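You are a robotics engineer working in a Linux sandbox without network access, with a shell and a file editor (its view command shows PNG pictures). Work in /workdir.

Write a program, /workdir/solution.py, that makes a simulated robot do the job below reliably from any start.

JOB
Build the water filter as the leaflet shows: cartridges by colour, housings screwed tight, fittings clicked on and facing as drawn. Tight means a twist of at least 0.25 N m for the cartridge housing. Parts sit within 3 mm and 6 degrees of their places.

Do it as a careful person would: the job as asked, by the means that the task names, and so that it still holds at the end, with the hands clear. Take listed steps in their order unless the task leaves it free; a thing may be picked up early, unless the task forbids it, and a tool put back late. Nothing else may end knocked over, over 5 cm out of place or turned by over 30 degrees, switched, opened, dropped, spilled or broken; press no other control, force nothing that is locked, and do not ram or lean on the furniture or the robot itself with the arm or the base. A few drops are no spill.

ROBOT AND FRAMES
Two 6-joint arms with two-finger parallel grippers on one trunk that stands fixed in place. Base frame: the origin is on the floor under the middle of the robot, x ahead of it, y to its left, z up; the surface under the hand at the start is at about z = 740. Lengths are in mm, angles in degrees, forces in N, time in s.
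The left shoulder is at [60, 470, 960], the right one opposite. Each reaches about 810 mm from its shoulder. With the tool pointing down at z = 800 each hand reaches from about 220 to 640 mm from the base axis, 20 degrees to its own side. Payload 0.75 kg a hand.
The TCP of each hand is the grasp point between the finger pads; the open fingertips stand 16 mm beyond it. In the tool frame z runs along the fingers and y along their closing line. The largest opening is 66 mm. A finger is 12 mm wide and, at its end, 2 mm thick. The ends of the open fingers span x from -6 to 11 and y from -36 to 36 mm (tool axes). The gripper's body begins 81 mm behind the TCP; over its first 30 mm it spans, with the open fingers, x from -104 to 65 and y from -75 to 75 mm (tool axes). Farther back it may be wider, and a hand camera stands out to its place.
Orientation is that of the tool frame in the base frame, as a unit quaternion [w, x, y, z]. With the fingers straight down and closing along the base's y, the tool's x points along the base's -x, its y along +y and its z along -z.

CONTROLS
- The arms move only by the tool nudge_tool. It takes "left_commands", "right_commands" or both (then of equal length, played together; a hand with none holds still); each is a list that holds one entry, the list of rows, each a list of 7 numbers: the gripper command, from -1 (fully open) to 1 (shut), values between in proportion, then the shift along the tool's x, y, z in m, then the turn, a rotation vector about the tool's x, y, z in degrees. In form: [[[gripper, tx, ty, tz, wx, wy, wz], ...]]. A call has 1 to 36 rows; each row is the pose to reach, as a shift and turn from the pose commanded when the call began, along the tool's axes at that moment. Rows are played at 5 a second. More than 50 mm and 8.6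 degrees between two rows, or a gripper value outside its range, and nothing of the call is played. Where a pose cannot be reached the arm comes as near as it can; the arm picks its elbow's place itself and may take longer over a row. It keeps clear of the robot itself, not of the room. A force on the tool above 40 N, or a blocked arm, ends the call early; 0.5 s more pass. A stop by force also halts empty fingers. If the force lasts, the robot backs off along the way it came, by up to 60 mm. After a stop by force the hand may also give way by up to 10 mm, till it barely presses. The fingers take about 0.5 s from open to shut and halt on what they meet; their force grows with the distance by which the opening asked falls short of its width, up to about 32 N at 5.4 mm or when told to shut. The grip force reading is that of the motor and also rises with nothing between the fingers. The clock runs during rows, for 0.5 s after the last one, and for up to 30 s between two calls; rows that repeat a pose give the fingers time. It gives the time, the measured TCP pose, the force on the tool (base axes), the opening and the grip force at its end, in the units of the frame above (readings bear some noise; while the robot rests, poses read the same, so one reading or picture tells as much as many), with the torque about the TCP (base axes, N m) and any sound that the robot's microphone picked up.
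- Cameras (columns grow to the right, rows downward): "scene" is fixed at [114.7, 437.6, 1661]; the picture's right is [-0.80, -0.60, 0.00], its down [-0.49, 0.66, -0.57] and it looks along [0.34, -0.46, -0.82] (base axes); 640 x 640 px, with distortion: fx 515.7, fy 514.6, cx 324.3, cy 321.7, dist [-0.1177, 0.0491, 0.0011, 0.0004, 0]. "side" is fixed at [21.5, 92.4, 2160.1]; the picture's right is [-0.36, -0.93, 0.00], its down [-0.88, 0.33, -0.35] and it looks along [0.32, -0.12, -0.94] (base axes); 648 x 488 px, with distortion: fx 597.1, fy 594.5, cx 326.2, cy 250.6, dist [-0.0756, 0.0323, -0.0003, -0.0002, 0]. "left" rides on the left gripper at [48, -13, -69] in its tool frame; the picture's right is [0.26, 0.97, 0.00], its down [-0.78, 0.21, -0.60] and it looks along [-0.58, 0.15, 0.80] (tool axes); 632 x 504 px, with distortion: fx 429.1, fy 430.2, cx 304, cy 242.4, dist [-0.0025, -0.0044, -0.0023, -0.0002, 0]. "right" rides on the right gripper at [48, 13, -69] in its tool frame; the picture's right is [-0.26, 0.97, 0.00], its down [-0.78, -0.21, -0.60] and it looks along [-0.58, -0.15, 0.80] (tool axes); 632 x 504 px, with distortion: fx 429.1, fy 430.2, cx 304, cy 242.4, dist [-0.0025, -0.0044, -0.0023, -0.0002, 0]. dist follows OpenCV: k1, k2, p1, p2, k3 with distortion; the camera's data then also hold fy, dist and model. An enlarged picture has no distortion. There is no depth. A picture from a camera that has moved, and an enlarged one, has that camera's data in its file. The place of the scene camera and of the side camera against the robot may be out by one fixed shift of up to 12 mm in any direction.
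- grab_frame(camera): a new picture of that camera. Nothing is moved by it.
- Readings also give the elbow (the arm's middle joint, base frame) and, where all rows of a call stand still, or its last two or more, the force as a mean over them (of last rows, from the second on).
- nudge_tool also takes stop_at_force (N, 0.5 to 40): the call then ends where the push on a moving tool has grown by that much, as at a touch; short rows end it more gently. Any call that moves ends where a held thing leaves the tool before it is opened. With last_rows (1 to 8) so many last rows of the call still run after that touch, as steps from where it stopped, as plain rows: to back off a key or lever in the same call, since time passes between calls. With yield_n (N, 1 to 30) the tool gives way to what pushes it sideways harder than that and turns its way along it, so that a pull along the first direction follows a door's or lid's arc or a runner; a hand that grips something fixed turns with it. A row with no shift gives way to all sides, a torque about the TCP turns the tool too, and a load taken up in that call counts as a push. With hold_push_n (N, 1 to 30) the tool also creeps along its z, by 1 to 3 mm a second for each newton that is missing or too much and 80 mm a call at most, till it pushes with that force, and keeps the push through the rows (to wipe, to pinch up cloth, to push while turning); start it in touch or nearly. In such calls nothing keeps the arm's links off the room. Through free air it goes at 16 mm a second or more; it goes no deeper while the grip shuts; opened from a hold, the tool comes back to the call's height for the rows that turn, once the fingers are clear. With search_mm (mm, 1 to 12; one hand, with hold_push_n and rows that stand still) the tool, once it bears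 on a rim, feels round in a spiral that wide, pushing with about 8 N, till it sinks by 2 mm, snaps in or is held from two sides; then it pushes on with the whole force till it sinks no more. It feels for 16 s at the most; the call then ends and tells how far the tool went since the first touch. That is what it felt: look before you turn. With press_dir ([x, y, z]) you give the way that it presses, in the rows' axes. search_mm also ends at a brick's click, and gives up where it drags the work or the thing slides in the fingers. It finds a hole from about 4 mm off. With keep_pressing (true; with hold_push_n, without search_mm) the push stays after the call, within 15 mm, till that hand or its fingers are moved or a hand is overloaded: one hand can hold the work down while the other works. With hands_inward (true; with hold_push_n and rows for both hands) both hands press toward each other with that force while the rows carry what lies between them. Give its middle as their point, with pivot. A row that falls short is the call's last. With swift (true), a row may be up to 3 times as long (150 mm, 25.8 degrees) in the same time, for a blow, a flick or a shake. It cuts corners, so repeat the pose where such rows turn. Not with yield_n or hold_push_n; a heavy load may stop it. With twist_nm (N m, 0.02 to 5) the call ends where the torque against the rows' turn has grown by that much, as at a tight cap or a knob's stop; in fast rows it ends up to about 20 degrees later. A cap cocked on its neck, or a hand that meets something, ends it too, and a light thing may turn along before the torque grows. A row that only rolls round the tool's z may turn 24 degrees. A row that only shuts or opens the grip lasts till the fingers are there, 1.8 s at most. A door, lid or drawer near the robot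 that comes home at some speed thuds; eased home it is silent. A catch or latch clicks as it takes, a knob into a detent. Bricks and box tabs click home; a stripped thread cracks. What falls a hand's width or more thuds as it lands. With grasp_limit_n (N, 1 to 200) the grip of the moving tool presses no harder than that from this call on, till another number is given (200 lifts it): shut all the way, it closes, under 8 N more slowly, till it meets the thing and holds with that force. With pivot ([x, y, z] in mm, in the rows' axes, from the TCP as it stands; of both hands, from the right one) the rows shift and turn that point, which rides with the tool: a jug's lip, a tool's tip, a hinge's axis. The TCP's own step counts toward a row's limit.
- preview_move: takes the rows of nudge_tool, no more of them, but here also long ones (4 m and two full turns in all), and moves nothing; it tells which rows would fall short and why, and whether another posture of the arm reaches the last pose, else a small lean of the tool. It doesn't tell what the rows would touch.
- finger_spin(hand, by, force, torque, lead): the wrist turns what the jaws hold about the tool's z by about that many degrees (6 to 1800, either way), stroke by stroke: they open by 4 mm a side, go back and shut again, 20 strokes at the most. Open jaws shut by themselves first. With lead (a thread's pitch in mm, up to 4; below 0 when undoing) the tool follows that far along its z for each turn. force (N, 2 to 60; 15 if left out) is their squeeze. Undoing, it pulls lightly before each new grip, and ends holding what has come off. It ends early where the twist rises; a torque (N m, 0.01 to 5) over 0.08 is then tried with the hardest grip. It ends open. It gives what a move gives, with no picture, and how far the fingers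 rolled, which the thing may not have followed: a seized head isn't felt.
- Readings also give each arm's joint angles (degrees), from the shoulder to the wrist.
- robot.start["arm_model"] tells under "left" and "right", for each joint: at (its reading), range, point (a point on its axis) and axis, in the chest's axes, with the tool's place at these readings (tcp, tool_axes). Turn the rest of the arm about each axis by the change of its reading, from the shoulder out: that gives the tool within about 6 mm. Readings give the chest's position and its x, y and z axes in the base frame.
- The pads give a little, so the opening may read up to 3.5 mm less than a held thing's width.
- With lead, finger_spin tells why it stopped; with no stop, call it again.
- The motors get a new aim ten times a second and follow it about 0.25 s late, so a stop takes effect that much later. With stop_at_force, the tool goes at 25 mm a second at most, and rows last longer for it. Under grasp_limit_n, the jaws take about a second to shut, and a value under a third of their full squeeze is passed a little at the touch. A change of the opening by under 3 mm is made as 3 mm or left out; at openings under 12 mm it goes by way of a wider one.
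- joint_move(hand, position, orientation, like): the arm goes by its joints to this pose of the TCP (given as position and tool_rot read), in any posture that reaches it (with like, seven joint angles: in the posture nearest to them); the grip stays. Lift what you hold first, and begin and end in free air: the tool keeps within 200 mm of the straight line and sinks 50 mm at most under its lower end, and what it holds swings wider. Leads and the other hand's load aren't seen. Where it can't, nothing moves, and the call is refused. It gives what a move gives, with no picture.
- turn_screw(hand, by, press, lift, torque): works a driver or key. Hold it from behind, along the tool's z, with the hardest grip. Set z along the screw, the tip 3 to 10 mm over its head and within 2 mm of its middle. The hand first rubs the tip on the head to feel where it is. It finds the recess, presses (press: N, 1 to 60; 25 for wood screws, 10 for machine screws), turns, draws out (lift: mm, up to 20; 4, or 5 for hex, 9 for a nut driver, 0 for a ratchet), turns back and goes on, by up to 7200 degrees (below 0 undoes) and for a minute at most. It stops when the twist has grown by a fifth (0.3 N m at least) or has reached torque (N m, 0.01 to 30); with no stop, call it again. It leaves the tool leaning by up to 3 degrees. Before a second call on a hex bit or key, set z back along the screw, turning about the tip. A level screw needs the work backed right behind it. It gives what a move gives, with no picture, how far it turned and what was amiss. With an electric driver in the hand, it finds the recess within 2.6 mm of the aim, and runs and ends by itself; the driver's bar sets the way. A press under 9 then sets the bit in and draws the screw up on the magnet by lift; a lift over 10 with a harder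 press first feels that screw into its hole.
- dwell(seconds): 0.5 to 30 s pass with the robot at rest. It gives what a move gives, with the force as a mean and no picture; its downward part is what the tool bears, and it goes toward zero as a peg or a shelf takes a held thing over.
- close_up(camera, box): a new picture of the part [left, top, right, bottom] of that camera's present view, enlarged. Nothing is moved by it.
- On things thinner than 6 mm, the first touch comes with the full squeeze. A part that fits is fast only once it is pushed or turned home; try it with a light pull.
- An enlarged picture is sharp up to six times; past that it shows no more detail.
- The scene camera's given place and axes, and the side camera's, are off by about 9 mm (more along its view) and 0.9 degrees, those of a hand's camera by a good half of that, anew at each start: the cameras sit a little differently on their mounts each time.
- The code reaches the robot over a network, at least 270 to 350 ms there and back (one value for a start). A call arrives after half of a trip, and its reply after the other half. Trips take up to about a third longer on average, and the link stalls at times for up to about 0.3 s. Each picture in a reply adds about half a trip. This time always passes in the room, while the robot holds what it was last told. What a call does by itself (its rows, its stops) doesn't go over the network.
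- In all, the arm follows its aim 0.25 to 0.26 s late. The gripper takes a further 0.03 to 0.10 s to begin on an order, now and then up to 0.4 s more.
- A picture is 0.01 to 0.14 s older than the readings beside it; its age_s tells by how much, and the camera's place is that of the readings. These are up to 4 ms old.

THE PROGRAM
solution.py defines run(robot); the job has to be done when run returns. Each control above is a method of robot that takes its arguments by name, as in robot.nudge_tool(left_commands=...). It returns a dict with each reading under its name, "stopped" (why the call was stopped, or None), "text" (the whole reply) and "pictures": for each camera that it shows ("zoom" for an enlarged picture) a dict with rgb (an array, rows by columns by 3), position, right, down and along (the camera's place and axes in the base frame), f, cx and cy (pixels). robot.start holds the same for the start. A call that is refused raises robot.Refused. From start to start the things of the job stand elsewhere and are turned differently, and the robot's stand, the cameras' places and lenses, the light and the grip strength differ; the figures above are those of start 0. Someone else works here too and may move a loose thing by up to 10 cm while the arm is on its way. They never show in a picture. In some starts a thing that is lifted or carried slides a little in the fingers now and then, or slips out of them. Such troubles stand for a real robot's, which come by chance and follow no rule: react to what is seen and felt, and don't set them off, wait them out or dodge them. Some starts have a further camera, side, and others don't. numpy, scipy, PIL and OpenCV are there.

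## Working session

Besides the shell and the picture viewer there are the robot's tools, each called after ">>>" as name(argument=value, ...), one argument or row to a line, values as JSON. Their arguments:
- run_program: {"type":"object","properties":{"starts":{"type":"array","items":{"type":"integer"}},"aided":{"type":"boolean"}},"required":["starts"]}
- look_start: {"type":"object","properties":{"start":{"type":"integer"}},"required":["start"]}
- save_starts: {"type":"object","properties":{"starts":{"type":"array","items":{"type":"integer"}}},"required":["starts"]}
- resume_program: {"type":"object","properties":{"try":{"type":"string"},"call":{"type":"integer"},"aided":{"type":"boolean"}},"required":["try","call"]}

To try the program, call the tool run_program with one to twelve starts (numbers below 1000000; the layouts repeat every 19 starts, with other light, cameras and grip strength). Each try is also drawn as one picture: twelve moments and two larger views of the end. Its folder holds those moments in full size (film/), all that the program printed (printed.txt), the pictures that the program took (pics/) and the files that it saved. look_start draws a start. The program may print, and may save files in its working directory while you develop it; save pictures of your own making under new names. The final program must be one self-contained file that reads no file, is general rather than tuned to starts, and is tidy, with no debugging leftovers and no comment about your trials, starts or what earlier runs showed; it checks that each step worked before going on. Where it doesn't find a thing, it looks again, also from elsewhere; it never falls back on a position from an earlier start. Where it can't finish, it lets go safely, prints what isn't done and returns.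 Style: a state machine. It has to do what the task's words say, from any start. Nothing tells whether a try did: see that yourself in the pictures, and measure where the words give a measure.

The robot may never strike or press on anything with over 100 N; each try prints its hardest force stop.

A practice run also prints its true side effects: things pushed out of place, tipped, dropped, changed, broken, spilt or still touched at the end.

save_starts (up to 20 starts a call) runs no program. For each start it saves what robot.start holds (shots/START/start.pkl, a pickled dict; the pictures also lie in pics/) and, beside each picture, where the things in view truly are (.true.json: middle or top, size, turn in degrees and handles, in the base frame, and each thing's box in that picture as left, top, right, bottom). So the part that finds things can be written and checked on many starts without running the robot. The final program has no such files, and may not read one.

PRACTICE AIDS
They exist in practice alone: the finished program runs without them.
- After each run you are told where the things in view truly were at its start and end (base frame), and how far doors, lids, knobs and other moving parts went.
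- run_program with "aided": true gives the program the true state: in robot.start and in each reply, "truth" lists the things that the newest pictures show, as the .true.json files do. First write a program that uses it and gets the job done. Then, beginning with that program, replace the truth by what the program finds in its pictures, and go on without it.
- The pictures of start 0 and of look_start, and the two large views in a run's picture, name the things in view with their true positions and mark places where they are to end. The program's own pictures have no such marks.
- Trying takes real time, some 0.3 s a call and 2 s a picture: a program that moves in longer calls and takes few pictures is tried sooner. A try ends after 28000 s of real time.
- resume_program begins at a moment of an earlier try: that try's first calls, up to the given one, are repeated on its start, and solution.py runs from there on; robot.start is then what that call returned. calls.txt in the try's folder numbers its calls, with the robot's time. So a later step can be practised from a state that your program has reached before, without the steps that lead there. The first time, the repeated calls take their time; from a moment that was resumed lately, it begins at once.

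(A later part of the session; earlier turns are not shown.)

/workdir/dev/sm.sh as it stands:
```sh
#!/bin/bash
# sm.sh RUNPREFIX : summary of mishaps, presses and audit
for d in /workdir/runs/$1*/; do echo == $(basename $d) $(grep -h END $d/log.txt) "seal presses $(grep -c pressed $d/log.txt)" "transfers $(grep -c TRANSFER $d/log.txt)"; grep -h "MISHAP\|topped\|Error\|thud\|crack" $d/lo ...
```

>>> run_program(
  starts=[58,59,60,61,62,68],
)

```text
start 58: the program ran to its end; ended at 2421 s after 1025 calls; force stops 0; side effects: none; picture: runs/050_start58/film.png
truly, at the start (base frame, mm): water filter base middle [475.0, -112.0, 770.0], turned -86.0 degrees; housing seal middle [562.0, 333.0, 766.0], turned -103.0 degrees; sediment cartridge middle [334.0, 100.0, 782.0], turned 41.0 degrees; cartridge plug middle [616.0, 71.0, 750.0], turned 173.0 degrees; housing seal middle [547.0, 267.0, 766.0], turned -103.0 degrees; carbon cartridge middle [278.0, 32.0, 782.0], turned -9.0 degrees; cartridge plug middle [395.0, 271.0, 750.0], turned 67.0 degrees; housing seal middle [531.0, 201.0, 766.0], turned -103.0 degrees; resin cartridge middle [367.0, 174.0, 782.0], turned -112.0 degrees; cartridge plug middle [351.0, -23.0, 750.0], turned -143.0 degrees; inlet strainer middle [307.0, 203.0, 751.0], turned -156.0 degrees; chrome collar middle [320.0, -436.0, 744.0], turned 66.0 degrees; chrome collar middle [290.0, -268.0, 744.0], turned -60.0 degrees; cartridge housing middle [603.0, -371.0, 768.0], turned -92.0 degrees; cartridge housing middle [655.0, -497.0, 768.0], turned -160.0 degrees; cartridge housing middle [502.0, -347.0, 796.0], turned -96.0 degrees
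truly, at the end (base frame, mm): water filter base middle [470.0, -115.0, 770.0], turned -88.0 degrees; housing seal middle [470.0, -114.0, 772.0], turned -58.0 degrees; sediment cartridge middle [466.0, -30.0, 827.0], turned 23.0 degrees; cartridge plug middle [473.0, -199.0, 870.0], turned 84.0 degrees; housing seal middle [466.0, -31.0, 772.0], turned -71.0 degrees; carbon cartridge middle [470.0, -114.0, 827.0], turned -37.0 degrees; housing seal middle [473.0, -199.0, 772.0], turned -46.0 degrees; resin cartridge middle [473.0, -199.0, 827.0], turned -102.0 degrees; cartridge plug middle [466.0, -30.0, 870.0], turned -110.0 degrees; inlet strainer middle [493.0, 38.0, 783.0], turned 77.0 degrees; chrome collar middle [506.0, -265.0, 774.0], turned -122.0 degrees; chrome collar middle [446.0, -267.0, 774.0], turned 121.0 degrees; cartridge housing middle [470.0, -115.0, 831.0], turned 180.0 degrees; cartridge housing middle [473.0, -199.0, 831.0], turned -172.0 degrees; cartridge housing middle [466.0, -31.0, 831.0], turned -151.0 degrees; inlet elbow middle [493.0, 47.0, 792.0], turned -87.0 degrees
The water filter is built.
seated 19 of 19 calls 1025

start 59: the program ran to its end; ended at 2457 s after 1042 calls; force stops 0; side effects: none; picture: runs/050_start59/film.png
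truly, at the start (base frame, mm): water filter base middle [540.0, 0.0, 770.0], turned -90.0 degrees; housing seal middle [589.0, 420.0, 766.0], turned -70.0 degrees; sediment cartridge middle [448.0, 234.0, 782.0], turned 110.0 degrees; cartridge plug middle [350.0, 323.0, 750.0], turned 119.0 degrees; housing seal middle [612.0, 356.0, 766.0], turned -70.0 degrees; carbon cartridge middle [336.0, 159.0, 782.0], turned 112.0 degrees; cartridge plug middle [420.0, 436.0, 750.0], turned 4.0 degrees; housing seal middle [635.0, 292.0, 766.0], turned -70.0 degrees; resin cartridge middle [330.0, 401.0, 782.0], turned 150.0 degrees; cartridge plug middle [387.0, 104.0, 750.0], turned 102.0 degrees; inlet strainer middle [415.0, 306.0, 751.0], turned -17.0 degrees; chrome collar middle [323.0, -59.0, 744.0], turned -80.0 degrees; chrome collar middle [415.0, -89.0, 744.0], turned 157.0 degrees; cartridge housing middle [603.0, -257.0, 768.0], turned 78.0 degrees; cartridge housing middle [653.0, -423.0, 768.0], turned -179.0 degrees; cartridge housing middle [501.0, -232.0, 768.0], turned -11.0 degrees
truly, at the end (base frame, mm): water filter base middle [536.0, -2.0, 770.0], turned -91.0 degrees; housing seal middle [539.0, 82.0, 772.0], turned -36.0 degrees; sediment cartridge middle [538.0, 81.0, 827.0], turned 28.0 degrees; cartridge plug middle [537.0, -2.0, 870.0], turned 168.0 degrees; housing seal middle [534.0, -87.0, 772.0], turned -73.0 degrees; carbon cartridge middle [537.0, -2.0, 827.0], turned 20.0 degrees; cartridge plug middle [539.0, 81.0, 870.0], turned 53.0 degrees; housing seal middle [536.0, -3.0, 772.0], turned -73.0 degrees; resin cartridge middle [535.0, -86.0, 827.0], turned -10.0 degrees; cartridge plug middle [535.0, -86.0, 870.0], turned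 115.0 degrees; inlet strainer middle [569.0, 149.0, 783.0], turned -108.0 degrees; chrome collar middle [503.0, -154.0, 774.0], turned 89.0 degrees; chrome collar middle [563.0, -155.0, 774.0], turned -115.0 degrees; cartridge housing middle [538.0, 82.0, 831.0], turned 88.0 degrees; cartridge housing middle [536.0, -2.0, 831.0], turned 170.0 degrees; cartridge housing middle [534.0, -86.0, 831.0], turned -139.0 degrees
The water filter is built.
seated 19 of 19 calls 1042

start 60: the program ran to its end; ended at 2323 s after 998 calls; force stops 0; side effects: none; picture: runs/050_start60/film.png
truly, at the start (base frame, mm): water filter base middle [540.0, 50.0, 770.0], turned -90.0 degrees; housing seal middle [564.0, 426.0, 766.0], turned -92.0 degrees; sediment cartridge middle [386.0, 279.0, 782.0], turned -96.0 degrees; cartridge plug middle [633.0, 529.0, 750.0], turned 112.0 degrees; housing seal middle [562.0, 358.0, 766.0], turned -92.0 degrees; carbon cartridge middle [380.0, 121.0, 782.0], turned -83.0 degrees; cartridge plug middle [323.0, 395.0, 750.0], turned 0.0 degrees; housing seal middle [560.0, 290.0, 766.0], turned -92.0 degrees; resin cartridge middle [423.0, 350.0, 782.0], turned -30.0 degrees; cartridge plug middle [437.0, 188.0, 750.0], turned 31.0 degrees; inlet strainer middle [416.0, 451.0, 751.0], turned -6.0 degrees; chrome collar middle [315.0, -30.0, 744.0], turned 30.0 degrees; chrome collar middle [346.0, -254.0, 744.0], turned 80.0 degrees; cartridge housing middle [671.0, -147.0, 768.0], turned -76.0 degrees; cartridge housing middle [675.0, -307.0, 768.0], turned 157.0 degrees; cartridge housing middle [520.0, -209.0, 768.0], turned -35.0 degrees
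truly, at the end (base frame, mm): water filter base middle [538.0, 48.0, 770.0], turned -91.0 degrees; housing seal middle [537.0, -36.0, 772.0], turned -73.0 degrees; sediment cartridge middle [539.0, 132.0, 827.0], turned -126.0 degrees; cartridge plug middle [538.0, 48.0, 870.0], turned 22.0 degrees; housing seal middle [538.0, 49.0, 772.0], turned -61.0 degrees; carbon cartridge middle [538.0, 48.0, 827.0], turned -174.0 degrees; cartridge plug middle [540.0, 131.0, 870.0], turned -80.0 degrees; housing seal middle [540.0, 132.0, 772.0], turned -173.0 degrees; resin cartridge middle [537.0, -35.0, 827.0], turned -167.0 degrees; cartridge plug middle [537.0, -35.0, 870.0], turned 43.0 degrees; chrome collar middle [506.0, -103.0, 774.0], turned 119.0 degrees; chrome collar middle [565.0, -104.0, 774.0], turned -153.0 degrees; cartridge housing middle [539.0, 132.0, 831.0], turned -118.0 degrees; cartridge housing middle [537.0, -36.0, 831.0], turned 173.0 degrees; cartridge housing middle [538.0, 48.0, 831.0], turned -179.0 degrees; inlet elbow middle [571.0, 208.0, 792.0], turned -90.0 degrees
The water filter is built.
seated 19 of 19 calls 998

start 61: the program ran to its end; ended at 3286 s after 1230 calls; force stops 0; side effects: wf gauge on the floor; wf gauge broken; picture: runs/050_start61/film.png
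truly, at the start (base frame, mm): water filter base middle [490.0, -200.0, 770.0], turned -90.0 degrees; housing seal middle [521.0, 242.0, 766.0], turned -90.0 degrees; sediment cartridge middle [298.0, 69.0, 782.0], turned 114.0 degrees; cartridge plug middle [601.0, 107.0, 750.0], turned -84.0 degrees; housing seal middle [521.0, 174.0, 766.0], turned -90.0 degrees; carbon cartridge middle [315.0, -26.0, 782.0], turned -178.0 degrees; cartridge plug middle [371.0, 220.0, 750.0], turned 22.0 degrees; housing seal middle [521.0, 106.0, 766.0], turned -90.0 degrees; resin cartridge middle [369.0, 92.0, 782.0], turned -80.0 degrees; cartridge plug middle [347.0, 145.0, 750.0], turned 102.0 degrees; inlet strainer middle [637.0, 21.0, 751.0], turned 43.0 degrees; chrome collar middle [433.0, -644.0, 744.0], turned -147.0 degrees; chrome collar middle [587.0, -279.0, 744.0], turned 170.0 degrees; cartridge housing middle [648.0, -446.0, 768.0], turned 76.0 degrees; cartridge housing middle [668.0, -546.0, 768.0], turned -152.0 degrees; cartridge housing middle [463.0, -435.0, 796.0], turned -71.0 degrees
truly, at the end (base frame, mm): water filter base middle [485.0, -202.0, 770.0], turned -90.0 degrees; housing seal middle [486.0, -118.0, 772.0], turned -59.0 degrees; sediment cartridge middle [486.0, -118.0, 827.0], turned 83.0 degrees; cartridge plug middle [484.0, -286.0, 870.0], turned 24.0 degrees; housing seal middle [485.0, -202.0, 772.0], turned -70.0 degrees; carbon cartridge middle [485.0, -202.0, 827.0], turned -143.0 degrees; cartridge plug middle [485.0, -202.0, 870.0], turned -38.0 degrees; housing seal middle [485.0, -286.0, 772.0], turned -83.0 degrees; resin cartridge middle [484.0, -286.0, 827.0], turned -105.0 degrees; cartridge plug middle [486.0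, -118.0, 870.0], turned 81.0 degrees; inlet strainer middle [517.0, -51.0, 783.0], turned 13.0 degrees; chrome collar middle [433.0, -644.0, 744.0], turned -147.0 degrees; chrome collar middle [587.0, -279.0, 744.0], turned 170.0 degrees; cartridge housing middle [485.0, -202.0, 831.0], turned -174.0 degrees; cartridge housing middle [485.0, -286.0, 831.0], turned -127.0 degrees; cartridge housing middle [486.0, -118.0, 831.0], turned -109.0 degrees
Setback: stopped in row 15 (right hand): the held thing left the tool; the commanded pose is now the measured one.
Setback: stopped in row 13 (right hand): the arm was blocked (forearm on something outside); the commanded pose is now the measured one.
Setback: stopped in row 30 (right hand): the arm was blocked (forearm on something outside); the commanded pose is now the measured one.
Setback: stopped in row 3 (right hand): the arm was blocked (forearm on something outside); the commanded pose is now the measured one.
Setback: the gauge is not found.
Setback: the gauge is not found.
Setback: the gauge is not found.
Setback: the gauge is not found.
Not done: step 7: gauge, step 8: collar, step 8: collar, step 9: faucet, step 9: cap.
seated 14 of 19 calls 1230

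start 62: the program ran to its end; ended at 2438 s after 1010 calls; force stops 0; side effects: none; picture: runs/050_start62/film.png
truly, at the start (base frame, mm): water filter base middle [583.0, -162.0, 770.0], turned 90.0 degrees; housing seal middle [593.0, 283.0, 766.0], turned -75.0 degrees; sediment cartridge middle [320.0, 103.0, 782.0], turned 86.0 degrees; cartridge plug middle [316.0, 166.0, 750.0], turned 147.0 degrees; housing seal middle [611.0, 218.0, 766.0], turned -75.0 degrees; carbon cartridge middle [423.0, 27.0, 782.0], turned -97.0 degrees; cartridge plug middle [414.0, 210.0, 750.0], turned 96.0 degrees; housing seal middle [628.0, 152.0, 766.0], turned -75.0 degrees; resin cartridge middle [302.0, 232.0, 782.0], turned 177.0 degrees; cartridge plug middle [488.0, -103.0, 750.0], turned 169.0 degrees; inlet strainer middle [426.0, -97.0, 751.0], turned -122.0 degrees; chrome collar middle [478.0, -261.0, 744.0], turned 57.0 degrees; chrome collar middle [361.0, -176.0, 744.0], turned -149.0 degrees; cartridge housing middle [691.0, -410.0, 796.0], turned -88.0 degrees; cartridge housing middle [662.0, -534.0, 768.0], turned -150.0 degrees; cartridge housing middle [596.0, -430.0, 796.0], turned -87.0 degrees
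truly, at the end (base frame, mm): water filter base middle [579.0, -162.0, 770.0], turned 91.0 degrees; housing seal middle [577.0, -78.0, 772.0], turned 87.0 degrees; sediment cartridge middle [581.0, -246.0, 827.0], turned 97.0 degrees; cartridge plug middle [579.0, -162.0, 870.0], turned 127.0 degrees; housing seal middle [579.0, -162.0, 772.0], turned -54.0 degrees; carbon cartridge middle [579.0, -162.0, 827.0], turned -67.0 degrees; housing seal middle [581.0, -246.0, 772.0], turned -46.0 degrees; resin cartridge middle [577.0, -78.0, 827.0], turned 67.0 degrees; cartridge plug middle [578.0, -79.0, 870.0], turned -120.0 degrees; inlet strainer middle [552.0, -314.0, 783.0], turned -88.0 degrees; chrome collar middle [546.0, -10.0, 774.0], turned 127.0 degrees; chrome collar middle [606.0, -10.0, 774.0], turned -115.0 degrees; cartridge housing middle [579.0, -162.0, 831.0], turned -64.0 degrees; cartridge housing middle [581.0, -246.0, 831.0], turned -95.0 degrees; cartridge housing middle [577.0, -78.0, 831.0], turned -137.0 degrees; inlet elbow middle [552.0, -323.0, 792.0], turned 91.0 degrees
Setback: the carbon is not where it was.
The water filter is built.
seated 19 of 19 calls 1010

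start 68: the program ran to its end; ended at 2568 s after 1068 calls; force stops 0; side effects: none; picture: runs/050_start68/film.png
truly, at the start (base frame, mm): water filter base middle [490.0, 0.0, 770.0], turned -90.0 degrees; housing seal middle [576.0, 376.0, 766.0], turned -94.0 degrees; sediment cartridge middle [389.0, 243.0, 782.0], turned -84.0 degrees; cartridge plug middle [376.0, 332.0, 750.0], turned 167.0 degrees; housing seal middle [571.0, 308.0, 766.0], turned -94.0 degrees; carbon cartridge middle [311.0, 99.0, 782.0], turned -122.0 degrees; cartridge plug middle [273.0, 332.0, 750.0], turned -148.0 degrees; housing seal middle [565.0, 241.0, 766.0], turned -94.0 degrees; resin cartridge middle [396.0, 404.0, 782.0], turned -54.0 degrees; cartridge plug middle [606.0, 74.0, 750.0], turned -138.0 degrees; inlet strainer middle [622.0, 164.0, 751.0], turned 171.0 degrees; chrome collar middle [488.0, -404.0, 744.0], turned -82.0 degrees; chrome collar middle [697.0, -427.0, 744.0], turned 115.0 degrees; cartridge housing middle [619.0, -208.0, 768.0], turned 65.0 degrees; cartridge housing middle [676.0, -318.0, 768.0], turned 6.0 degrees; cartridge housing middle [387.0, -243.0, 796.0], turned -84.0 degrees
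truly, at the end (base frame, mm): water filter base middle [490.0, 0.0, 770.0], turned -90.0 degrees; housing seal middle [489.0, 0.0, 772.0], turned -62.0 degrees; sediment cartridge middle [489.0, 83.0, 827.0], turned 136.0 degrees; cartridge plug middle [490.0, 0.0, 870.0], turned -131.0 degrees; housing seal middle [490.0, -84.0, 772.0], turned -44.0 degrees; carbon cartridge middle [490.0, 0.0, 827.0], turned -152.0 degrees; cartridge plug middle [489.0, 83.0, 870.0], turned -28.0 degrees; housing seal middle [490.0, 84.0, 772.0], turned -97.0 degrees; resin cartridge middle [490.0, -85.0, 827.0], turned 157.0 degrees; cartridge plug middle [490.0, -84.0, 870.0], turned -108.0 degrees; inlet strainer middle [519.0, 152.0, 783.0], turned 151.0 degrees; chrome collar middle [521.0, -152.0, 774.0], turned -68.0 degrees; chrome collar middle [460.0, -152.0, 774.0], turned 135.0 degrees; cartridge housing middle [489.0, 84.0, 831.0], turned 70.0 degrees; cartridge housing middle [490.0, -84.0, 831.0], turned 169.0 degrees; cartridge housing middle [490.0, 0.0, 831.0], turned 27.0 degrees
Setback: the collar is not where it was.
The water filter is built.
seated 19 of 19 calls 1068
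```

```bash
cd /workdir && dev/sm.sh 050 | head -90; cat dev/lg.sh dev/ev.sh
```

```text
== 050_start58 1025 2421 END seated 19 mishaps 0 seal presses 2 transfers 26
 760 1766 topped elbow left lean 20 click True [ 3.4 -1.7 2.2] [ 7.4 -8.8 15.3]
 826 1948 topped gauge left lean 10 click True [ 2.8 -0.4 1.4] [ 5.2 -5.5 17.9]
cap q0.91 d0.4 z-0.5 yaw 0. | faucet q0.73 d0.1 z-0.6 yaw 0.7 | gauge q0.78 d0.7 z-0.1 yaw -1.4 | elbow q0.86 d0.8 z-0.3 yaw 0.9 | 
== 050_start59 1042 2457 END seated 19 mishaps 0 seal presses 3 transfers 25
 772 1795 topped elbow left lean 20 click True [ 1.9 -3.4 1.3] [ 8.2 -4.7 18.2]
 833 1957 topped gauge left lean 0 click True [ 0.7 -0.1 -0.1] [ 4.8 -2.6 19.4]
cap q0.81 d0.4 z-0.8 yaw -0. | faucet q0.78 d0.7 z-0.7 yaw 1.2 | gauge q0.80 d0.9 z-0.9 yaw -0.2 | elbow q0.90 d0.9 z-0.9 yaw -2.1 | 
== 050_start60 998 2323 END seated 19 mishaps 0 seal presses 1 transfers 27
 729 1679 topped elbow left lean 21 click True [ 3.5 -4.6 1.5] [10. -3.6 24.1]
 793 1834 topped gauge left lean 0 click True [ 0.5 0.6 -0.1] [ 6.3 -1.8 20. ]
cap q0.83 d0.4 z-0.5 yaw -0. | faucet q0.76 d0.4 z-0.4 yaw 85.6 | gauge q0.80 d0.6 z0.2 yaw -0.3 | elbow q0.87 d1.0 z-0.4 yaw 1.3 | 
== 050_start61 1230 3286 END seated 14 mishaps 8 seal presses 1 transfers 23
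 755 1844 topped elbow left lean 40 click True [ 2.8 -2.4 2.9] [ 3.2 -4.4 12.5]
 787 1955 !! stopped in row 15 (right hand): the held thing left the tool; the commanded pose is now the measured one he
 787 1955 MISHAP carry stopped in row 15 (right hand): the held thing left the tool; the commanded pose is now the measu
 801 1997 !! stopped in row 13 (right hand): the arm was blocked (forearm on something outside); the commanded pose is n
 801 1997 MISHAP search stopped in row 13 (right hand): the arm was blocked (forearm on something outside); the commande
 812 2037 !! stopped in row 30 (right hand): the arm was blocked (forearm on something outside); the commanded pose is n
 812 2037 MISHAP search stopped in row 30 (right hand): the arm was blocked (forearm on something outside); the commande
 814 2039 !! stopped in row 3 (right hand): the arm was blocked (forearm on something outside); the commanded pose is no
 814 2039 MISHAP locate stopped in row 3 (right hand): the arm was blocked (forearm on something outside); the commanded
 910 2291 MISHAP search the gauge is not found
 940 2420 !! stopped in row 6 (right hand): it sank and bears again, or is held from two sides; the commanded pose is no
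1023 2655 MISHAP search the gauge is not found
1114 2911 MISHAP search the gauge is not found
1213 3195 MISHAP search the gauge is not found
elbow q0.88 d0.4 z-0.8 yaw 1.2 | 
== 050_start62 1010 2437 END seated 19 mishaps 1 seal presses 0 transfers 30
 225 575 MISHAP pick the carbon is not where it was
 777 1866 topped gauge right lean 10 click True [3.3 1. 0.4] [ 5.6 1.8 18.7]
 823 1971 topped elbow right lean 10 click True [1.8 1.5 0.4] [ 5.7 2.7 15.8]
 854 2048 !! stopped in row 6 (left hand): it sank and bears again, or is held from two sides; the commanded pose is now
 952 2266 !! stopped in row 6 (right hand): it sank and bears again, or is held from two sides; the commanded pose is no
cap q0.92 d0.5 z-0.9 yaw -0. | faucet q0.78 d0.5 z-0.8 yaw 0.3 | gauge q0.90 d1.3 z-0.7 yaw -0.2 | elbow q0.87 d0.4 z-1. yaw 0. | 
== 050_start68 1068 2568 END seated 19 mishaps 1 seal presses 1 transfers 29
 435 1039 !! stopped in row 6 (left hand): it sank and bears again, or is held from two sides; the commanded pose is now
 746 1771 topped elbow left lean 10 click True [ 0.2 -2.3 0.5] [-1.2 -0.2 14.7]
 810 1937 topped gauge left lean 0 click True [1.4 1. 0.2] [ 4.2 -1.4 21.3]
 820 1968 MISHAP pick the collar is not where it was
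 938 2264 !! stopped in row 6 (right hand): it sank and bears again, or is held from two sides; the commanded pose is no
cap q0.83 d0.5 z-0.7 yaw -0. | faucet q0.78 d0.2 z-0.6 yaw 1.1 | gauge q0.83 d0.9 z-0.3 yaw -0.5 | elbow q0.91 d1.0 z-0.2 yaw -1.1 | 
#!/bin/bash
# lg.sh RUN FROM TO [grep -v pattern]
awk -v a=$2 -v b=$3 '$1>=a && $1<=b' /workdir/runs/$1*/log.txt | sed 's/  */ /g;s/\[ /[/g;s/ \]/]/g;s/-0\. /0 /g;s/-0\.\]/0]/g' | grep -v "${4:-cpu}" | cut -d' ' -f2,4- | cut -c1-210
#!/bin/bash
# ev.sh RUN FROM TO : events, with the last 'lower' of each run of them
/workdir/dev/lg.sh $1 ${2:-0} ${3:-99999} "cpu\|jaws\|bring\|rel \|found\|^[0-9]* left\|^[0-9]* right\|workdir${4:+\\|$4}" | awk '/lower/{last=$0; next} {if(last){print last; last=""}; print}' | cut -c1-150
```

View /workdir/runs/050_start61/film.png

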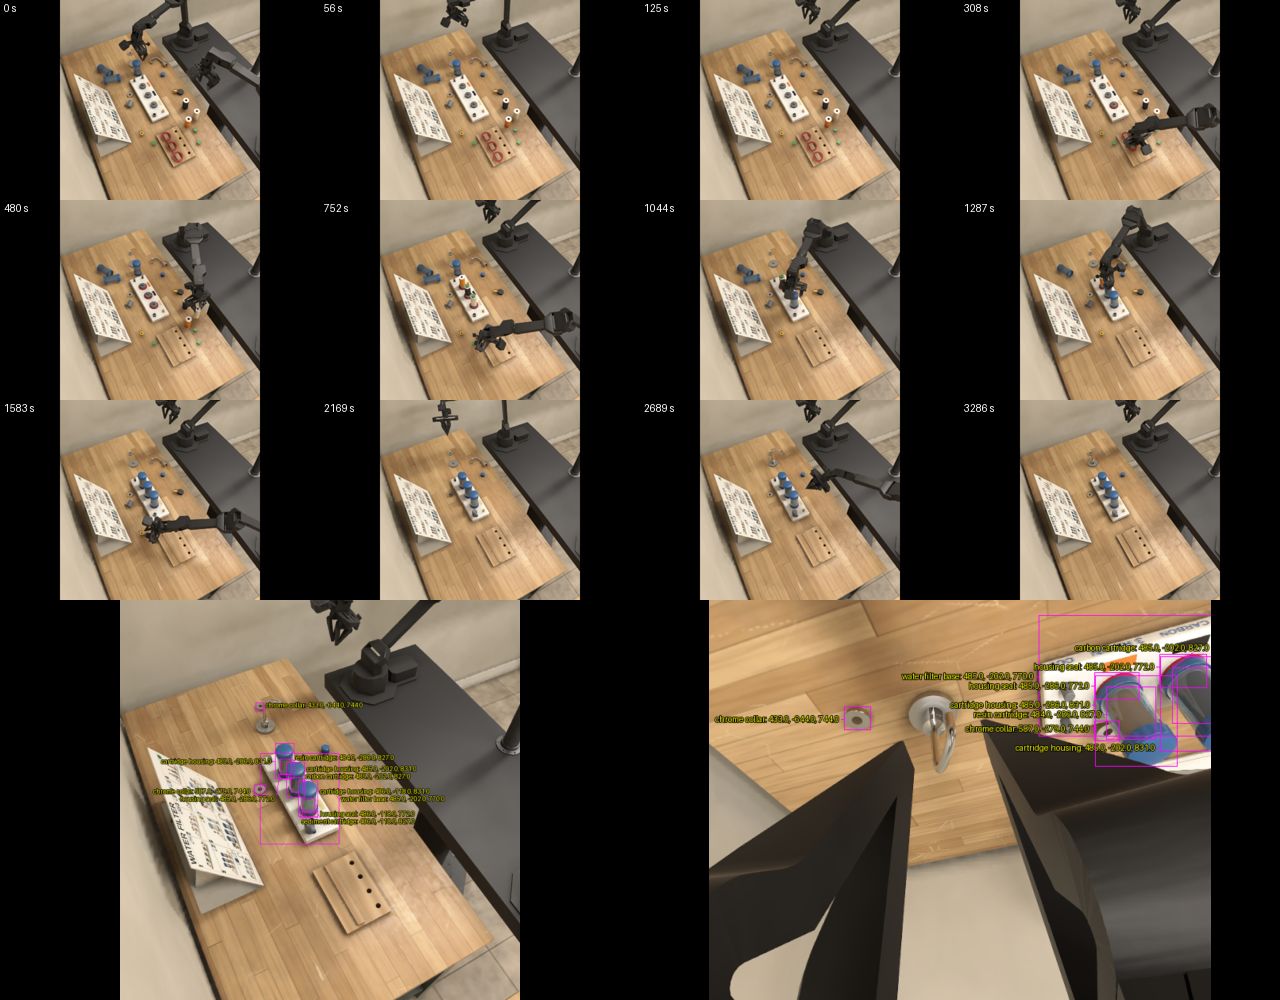

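```bash
cd /workdir && dev/lg.sh 050_start61 760 820 | head -70
```

```text
760 locate q0.70 s0.28 [0.3 0.3 0 -0.1 0. -0.1] 
760 TRANSFER gauge right from [295. -144. 752.] tilt 97 at 44 lean 3 w 42.0 -> table [540. -741. 755.] tilt 96 lean 4 cost 10.3
763 jaws 54 -> 53.7 [0 0.4 0.]
765 observe gauge q0.85 s1.00 n1 [0. -0.7 -1.6 -2.5 1. -0.3]
768 jaws 0 -> 40.6 [-1.2 -0.5 -0.8]
770 load gauge q0.82 s0.96 [-0.4 0.2 0.2 0.2 -0.4 -0.1] w 40.6
772 load gauge q0.53/0.87 s0.90 [-2.8 0 -2.2 3.7 -0.9 -3.5] w 40.5
773 bring [0. 0. 6.] miss [-0.6 0.4 -1.1 0 0.1 0.1] n 1
774 lower -3.0 F0.0 [-0.4 -0.3 -2.4 0.2 0 -0.2] F [-8.8 5.5 2.9] w 40.5
776 jaws 54 -> 53.6 [0. 0. 0.]
778 observe gauge q0.77 s1.00 n1 [-0.1 -0.8 -3. 0.4 -1.1 -0.1]
778 TRANSFER gauge right from [540. -709. 748.] tilt 96 at 44 lean 46 w 42.0 -> table [308. 4. 740.] tilt 0 lean 50 cost 7.5
779 jaws 54 -> 53.6 [3. -1.8 6.8]
781 observe gauge q0.80 s1.00 n1 [-0.5 -1.3 0.7 -0.5 0.4 0.]
784 jaws 0 -> 40.5 [1.5 -0.4 -0.2]
786 load gauge q0.28/0.83 s0.95 [-1.7 1. -13.6 0.4 0.3 -2.] w 40.1
787 !! stopped in row 15 (right hand): the held thing left the tool; the commanded pose is now the measured one heard: crash, thud, thud, thud, thud
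787 MISHAP carry stopped in row 15 (right hand): the held thing left the tool; the commanded pose is now the measured one
787 RECOVER
793 locate q0.78 s0.49 [1.1 0.8 -0.4 0.1 -0.2 0.1] 
793 SEARCH
801 !! stopped in row 13 (right hand): the arm was blocked (forearm on something outside); the commanded pose is now the measured one the right forearm leant on something, up to 57 N hardest press of base, trun
801 MISHAP search stopped in row 13 (right hand): the arm was blocked (forearm on something outside); the commanded pose is now the measured one
801 RECOVER
802 !! the right forearm leant on something, up to 32 N hardest press of base, trunk or arm so far: 51 N
803 !! hardest press of base, trunk or arm so far: 51 N
805 !! hardest press of base, trunk or arm so far: 51 N
806 !! hardest press of base, trunk or arm so far: 51 N
807 locate q0.39 s0.22 [3. 1. -0.8 0.2 0.2 1.2] 
807 SEARCH
808 !! hardest press of base, trunk or arm so far: 51 N
810 !! hardest press of base, trunk or arm so far: 51 N
812 !! stopped in row 30 (right hand): the arm was blocked (forearm on something outside); the commanded pose is now the measured one the right forearm leant on something, up to 48 N hardest press of base, trun
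812 MISHAP search stopped in row 30 (right hand): the arm was blocked (forearm on something outside); the commanded pose is now the measured one
812 RECOVER
813 !! the right forearm leant on something, up to 29 N hardest press of base, trunk or arm so far: 51 N
814 !! stopped in row 3 (right hand): the arm was blocked (forearm on something outside); the commanded pose is now the measured one the right forearm leant on something, up to 36 N hardest press of base, trunk
814 MISHAP locate stopped in row 3 (right hand): the arm was blocked (forearm on something outside); the commanded pose is now the measured one
814 RECOVER
815 !! hardest press of base, trunk or arm so far: 51 N
816 !! hardest press of base, trunk or arm so far: 51 N
818 !! hardest press of base, trunk or arm so far: 51 N
819 !! hardest press of base, trunk or arm so far: 51 N
820 locate q0.73 s0.31 [0.9 -0.1 0.2 0 0 0] 
820 SEARCH
```

```bash
cd /workdir && dev/lg.sh 050_start60 900 1000 "cpu\|jaws" | head -70; ls runs/050_start60 | tail -20
```

```text
904 load faucet q0.67/0.67 s0.52 [0 -0.7 -0.1 -0.6 -0.3 0.1] w 9.6
906 load faucet q0.92/0.92 s0.54 [-1. 1.3 -1. 0.5 1.9 0.] w 9.6
906 host base q0.94 s0.13 n1 [0.5 0.1 -0.1 0. 0. -0.2]
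906 rel [-2. 2.7 38.1 0.6 1.7 0.4]
907 bring [0. 0. 20.8] miss [-0.1 -1.3 -1.5 0.1 -0.1 0] n 1
908 load faucet q0.88/0.88 s0.53 [-0.2 0.1 0. 0.1 0 0.1] w 9.6
908 host base q0.98 s0.14 n1 [0.4 -0.3 0.2 0. 0.1 -0.2]
908 rel [-0.4 -0.8 19.2 0.1 -0.2 0.1]
908 bring [0. 0. 18.3] miss [-0.4 -0.8 0.9 0.1 -0.2 0.1] n 0
909 lower 13.7 F0.0 [0.5 -1. 15. -0.2 -0.1 0] F [-7.2 -5.2 0.3] w 9.6
910 lower 8.2 F0.0 [1.9 -0.1 14.8 0 -0.5 0] F [-3.1 -1.9 6.5] w 9.6
912 load faucet q0.89/0.89 s0.52 [0.1 -0.2 0. -0.3 0.2 0.1] w 9.6
912 host base q0.96 s0.14 n1 [0.4 -0.4 0.2 0. 0.1 -0.2]
912 rel [1.8 -0.5 23.9 -0.2 -0.2 -0.2]
913 bring [0. 0. 18.3] miss [-0.9 0.6 -1.2 -0.2 0.1 0.1] n 1
914 lower 11.6 F0.0 [-0.3 1.1 11.9 -0.1 -0.1 0.2] F [1.4 2. 2.1] w 9.6
915 lower 6.1 F0.0 [-0.3 0.9 7.2 0 -0.1 0.1] F [1.7 2.5 2.1] w 9.6
916 lower 0.6 F0.0 [-0.3 1. 2.9 0.1 -0.2 0] F [2.5 1.7 3.5] w 9.6
917 lower -2.0 F0.0 [0. 1.1 2.4 0.2 -0.2 -0.1] F [-1.6 -1.3 5.4] w 9.6
929 locate q0.85 s1.15 [1.1 1.3 -0.7 0. -0.4 0] moved
929 PIN faucet q0.79 s4.00 [-0.4 -1.9 0.6 -0.3 0.6 -0.2]
929 TRANSFER faucet right from [576. -127. 845.] tilt 1 at 80 lean 40 w 10.8 -> SEAT [576. -98. 779.] tilt 0 lean 40 cost 2.6
932 observe faucet q0.73 s0.92 n0 [-1. -0.8 -1.1 1.4 -1. 0.4]
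935 PUSH
936 load faucet q0.77/0.85 s0.55 [-1.1 -0.8 0. -0.5 0.5 0.1] w 9.6
936 host base q0.98 s0.17 n1 [-0.8 -0.9 0.5 0 0.2 -0.1]
936 rel [-0.7 -0.8 -0.2 0.6 -0.1 0.3]
937 lower -3.0 F12 [0.2 0.4 -0.2 0.6 0.1 0] F [-2.2 -2. 16.] w 9.6
938 lower -3.0 F17 [0.2 0.4 -0.2 0.5 0. -0.1] F [-1.8 -2.1 19.6] w 9.6
939 !! heard: snap
939 lower -3.0 F21 [-0.2 -0.5 -1.3 0.2 0.2 -0.2] F [-8.4 -4.4 20.] w 9.6
947 locate q0.82 s0.56 [-1. -1.4 0.5 0.2 0.1 -0.1] moved
947 TRANSFER cap right from [405. -94. 752.] tilt 0 at 12 lean 20 w 29 -> SEAT [514. -99. 779.] tilt 0 lean 20 cost 0.3
950 observe cap q0.75 s1.00 n1 [0.5 0.5 0 0 0. 0.]
955 load cap q0.87 s0.85 [0.1 -0.1 0. -0.1 0. 0.] w 28.1
957 load cap q0.88 s0.85 [0 0 0 0. 0. 0.] w 28.1
957 host base q0.90 s0.14 n1 [0.2 -1.1 -0.2 -0.1 -0.1 -0.2]
957 rel [-0.2 -0.4 38. -0.1 0.1 0.2]
958 bring [0. 0. 20.8] miss [-0.4 -0.8 -1.3 -0.1 -0.1 0.1] n 1
959 load cap q0.91 s0.85 [0 0 0. 0. 0. 0.] w 28.1
959 host base q0.85 s0.14 n1 [0.4 -0.9 0.2 -0.1 0 0.]
959 rel [-1.3 -1. 19.2 -0.1 -0.1 -0.1]
959 bring [0. 0. 18.3] miss [-1.3 -1. 0.9 -0.1 -0.1 -0.1] n 0
960 lower 13.7 F0.0 [0.7 0.6 13.9 -0.1 0.2 -0.2] F [-6.1 -4.9 0.4] w 28.1
961 lower 8.2 F0.0 [1.7 1.2 13.7 0.2 -0.3 0] F [-0.3 0.6 13.3] w 28.1
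963 load cap q0.82 s0.88 [0. -0.1 0 -0.1 0. 0.] w 28.1
963 host base q0.88 s0.14 n1 [0.3 -0.6 0.1 0 0 -0.1]
963 rel [0. -1.3 22.3 -0.2 0.3 0.1]
964 bring [0. 0. 18.3] miss [0.9 -0.1 -0.7 0.1 -0.2 -0.1] n 1
965 lower 12.1 F0.0 [0.5 -0.2 12.2 0.1 0.1 -0.2] F [1.9 2.7 2.9] w 28.1
966 lower 6.6 F0.0 [0.4 -0.2 7.6 -0.3 -0.1 0.2] F [2.7 0.9 3.3] w 28.1
967 lower 1.1 F0.0 [0.5 0. 1.4 -0.2 0 0.3] F [0.4 -1.5 2.9] w 28.1
968 lower -2.0 F0.0 [0.8 0.5 1.1 0. -0.1 0] F [0.4 -1.2 7.9] w 28.1
969 !! heard: snap
969 lower -3.0 F12 [0 -0.7 0 0. -0.1 -0.2] F [6.3 4.6 14.4] w 28.1
976 locate q0.81 s0.47 [-0.3 -0.2 0. 0.1 0.3 0.1] 
986 AUDIT cap q0.83 s1.00 [0.3 0.2 -0.5 0.8 1. 0]
986 AUDIT faucet q0.76 s2.05 [0.4 0 -0.4 0.1 0.6 85.6]
997 AUDIT gauge q0.80 s3.63 [-0.4 0.5 0.2 -0.2 0.3 -0.3]
997 AUDIT elbow q0.87 s2.79 [-0.5 0.9 -0.4 0.1 4.2 1.3]
998 END seated 19 mishaps 0
p0873look_faucet.jpg
p0875look_faucet.jpg
p0877look_faucet.jpg
p0893pin_faucet.jpg
p0897obs_faucet.jpg
p0904look_faucet.jpg
p0906look_faucet.jpg
p0908look_faucet.jpg
p0912look_faucet.jpg
p0929pin_faucet.jpg
p0932obs_faucet.jpg
p0936look_faucet.jpg
p0950obs_cap.jpg
p0955look_cap.jpg
p0957look_cap.jpg
p0959look_cap.jpg
p0963look_cap.jpg
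pics
printed.txt
solution.py
```

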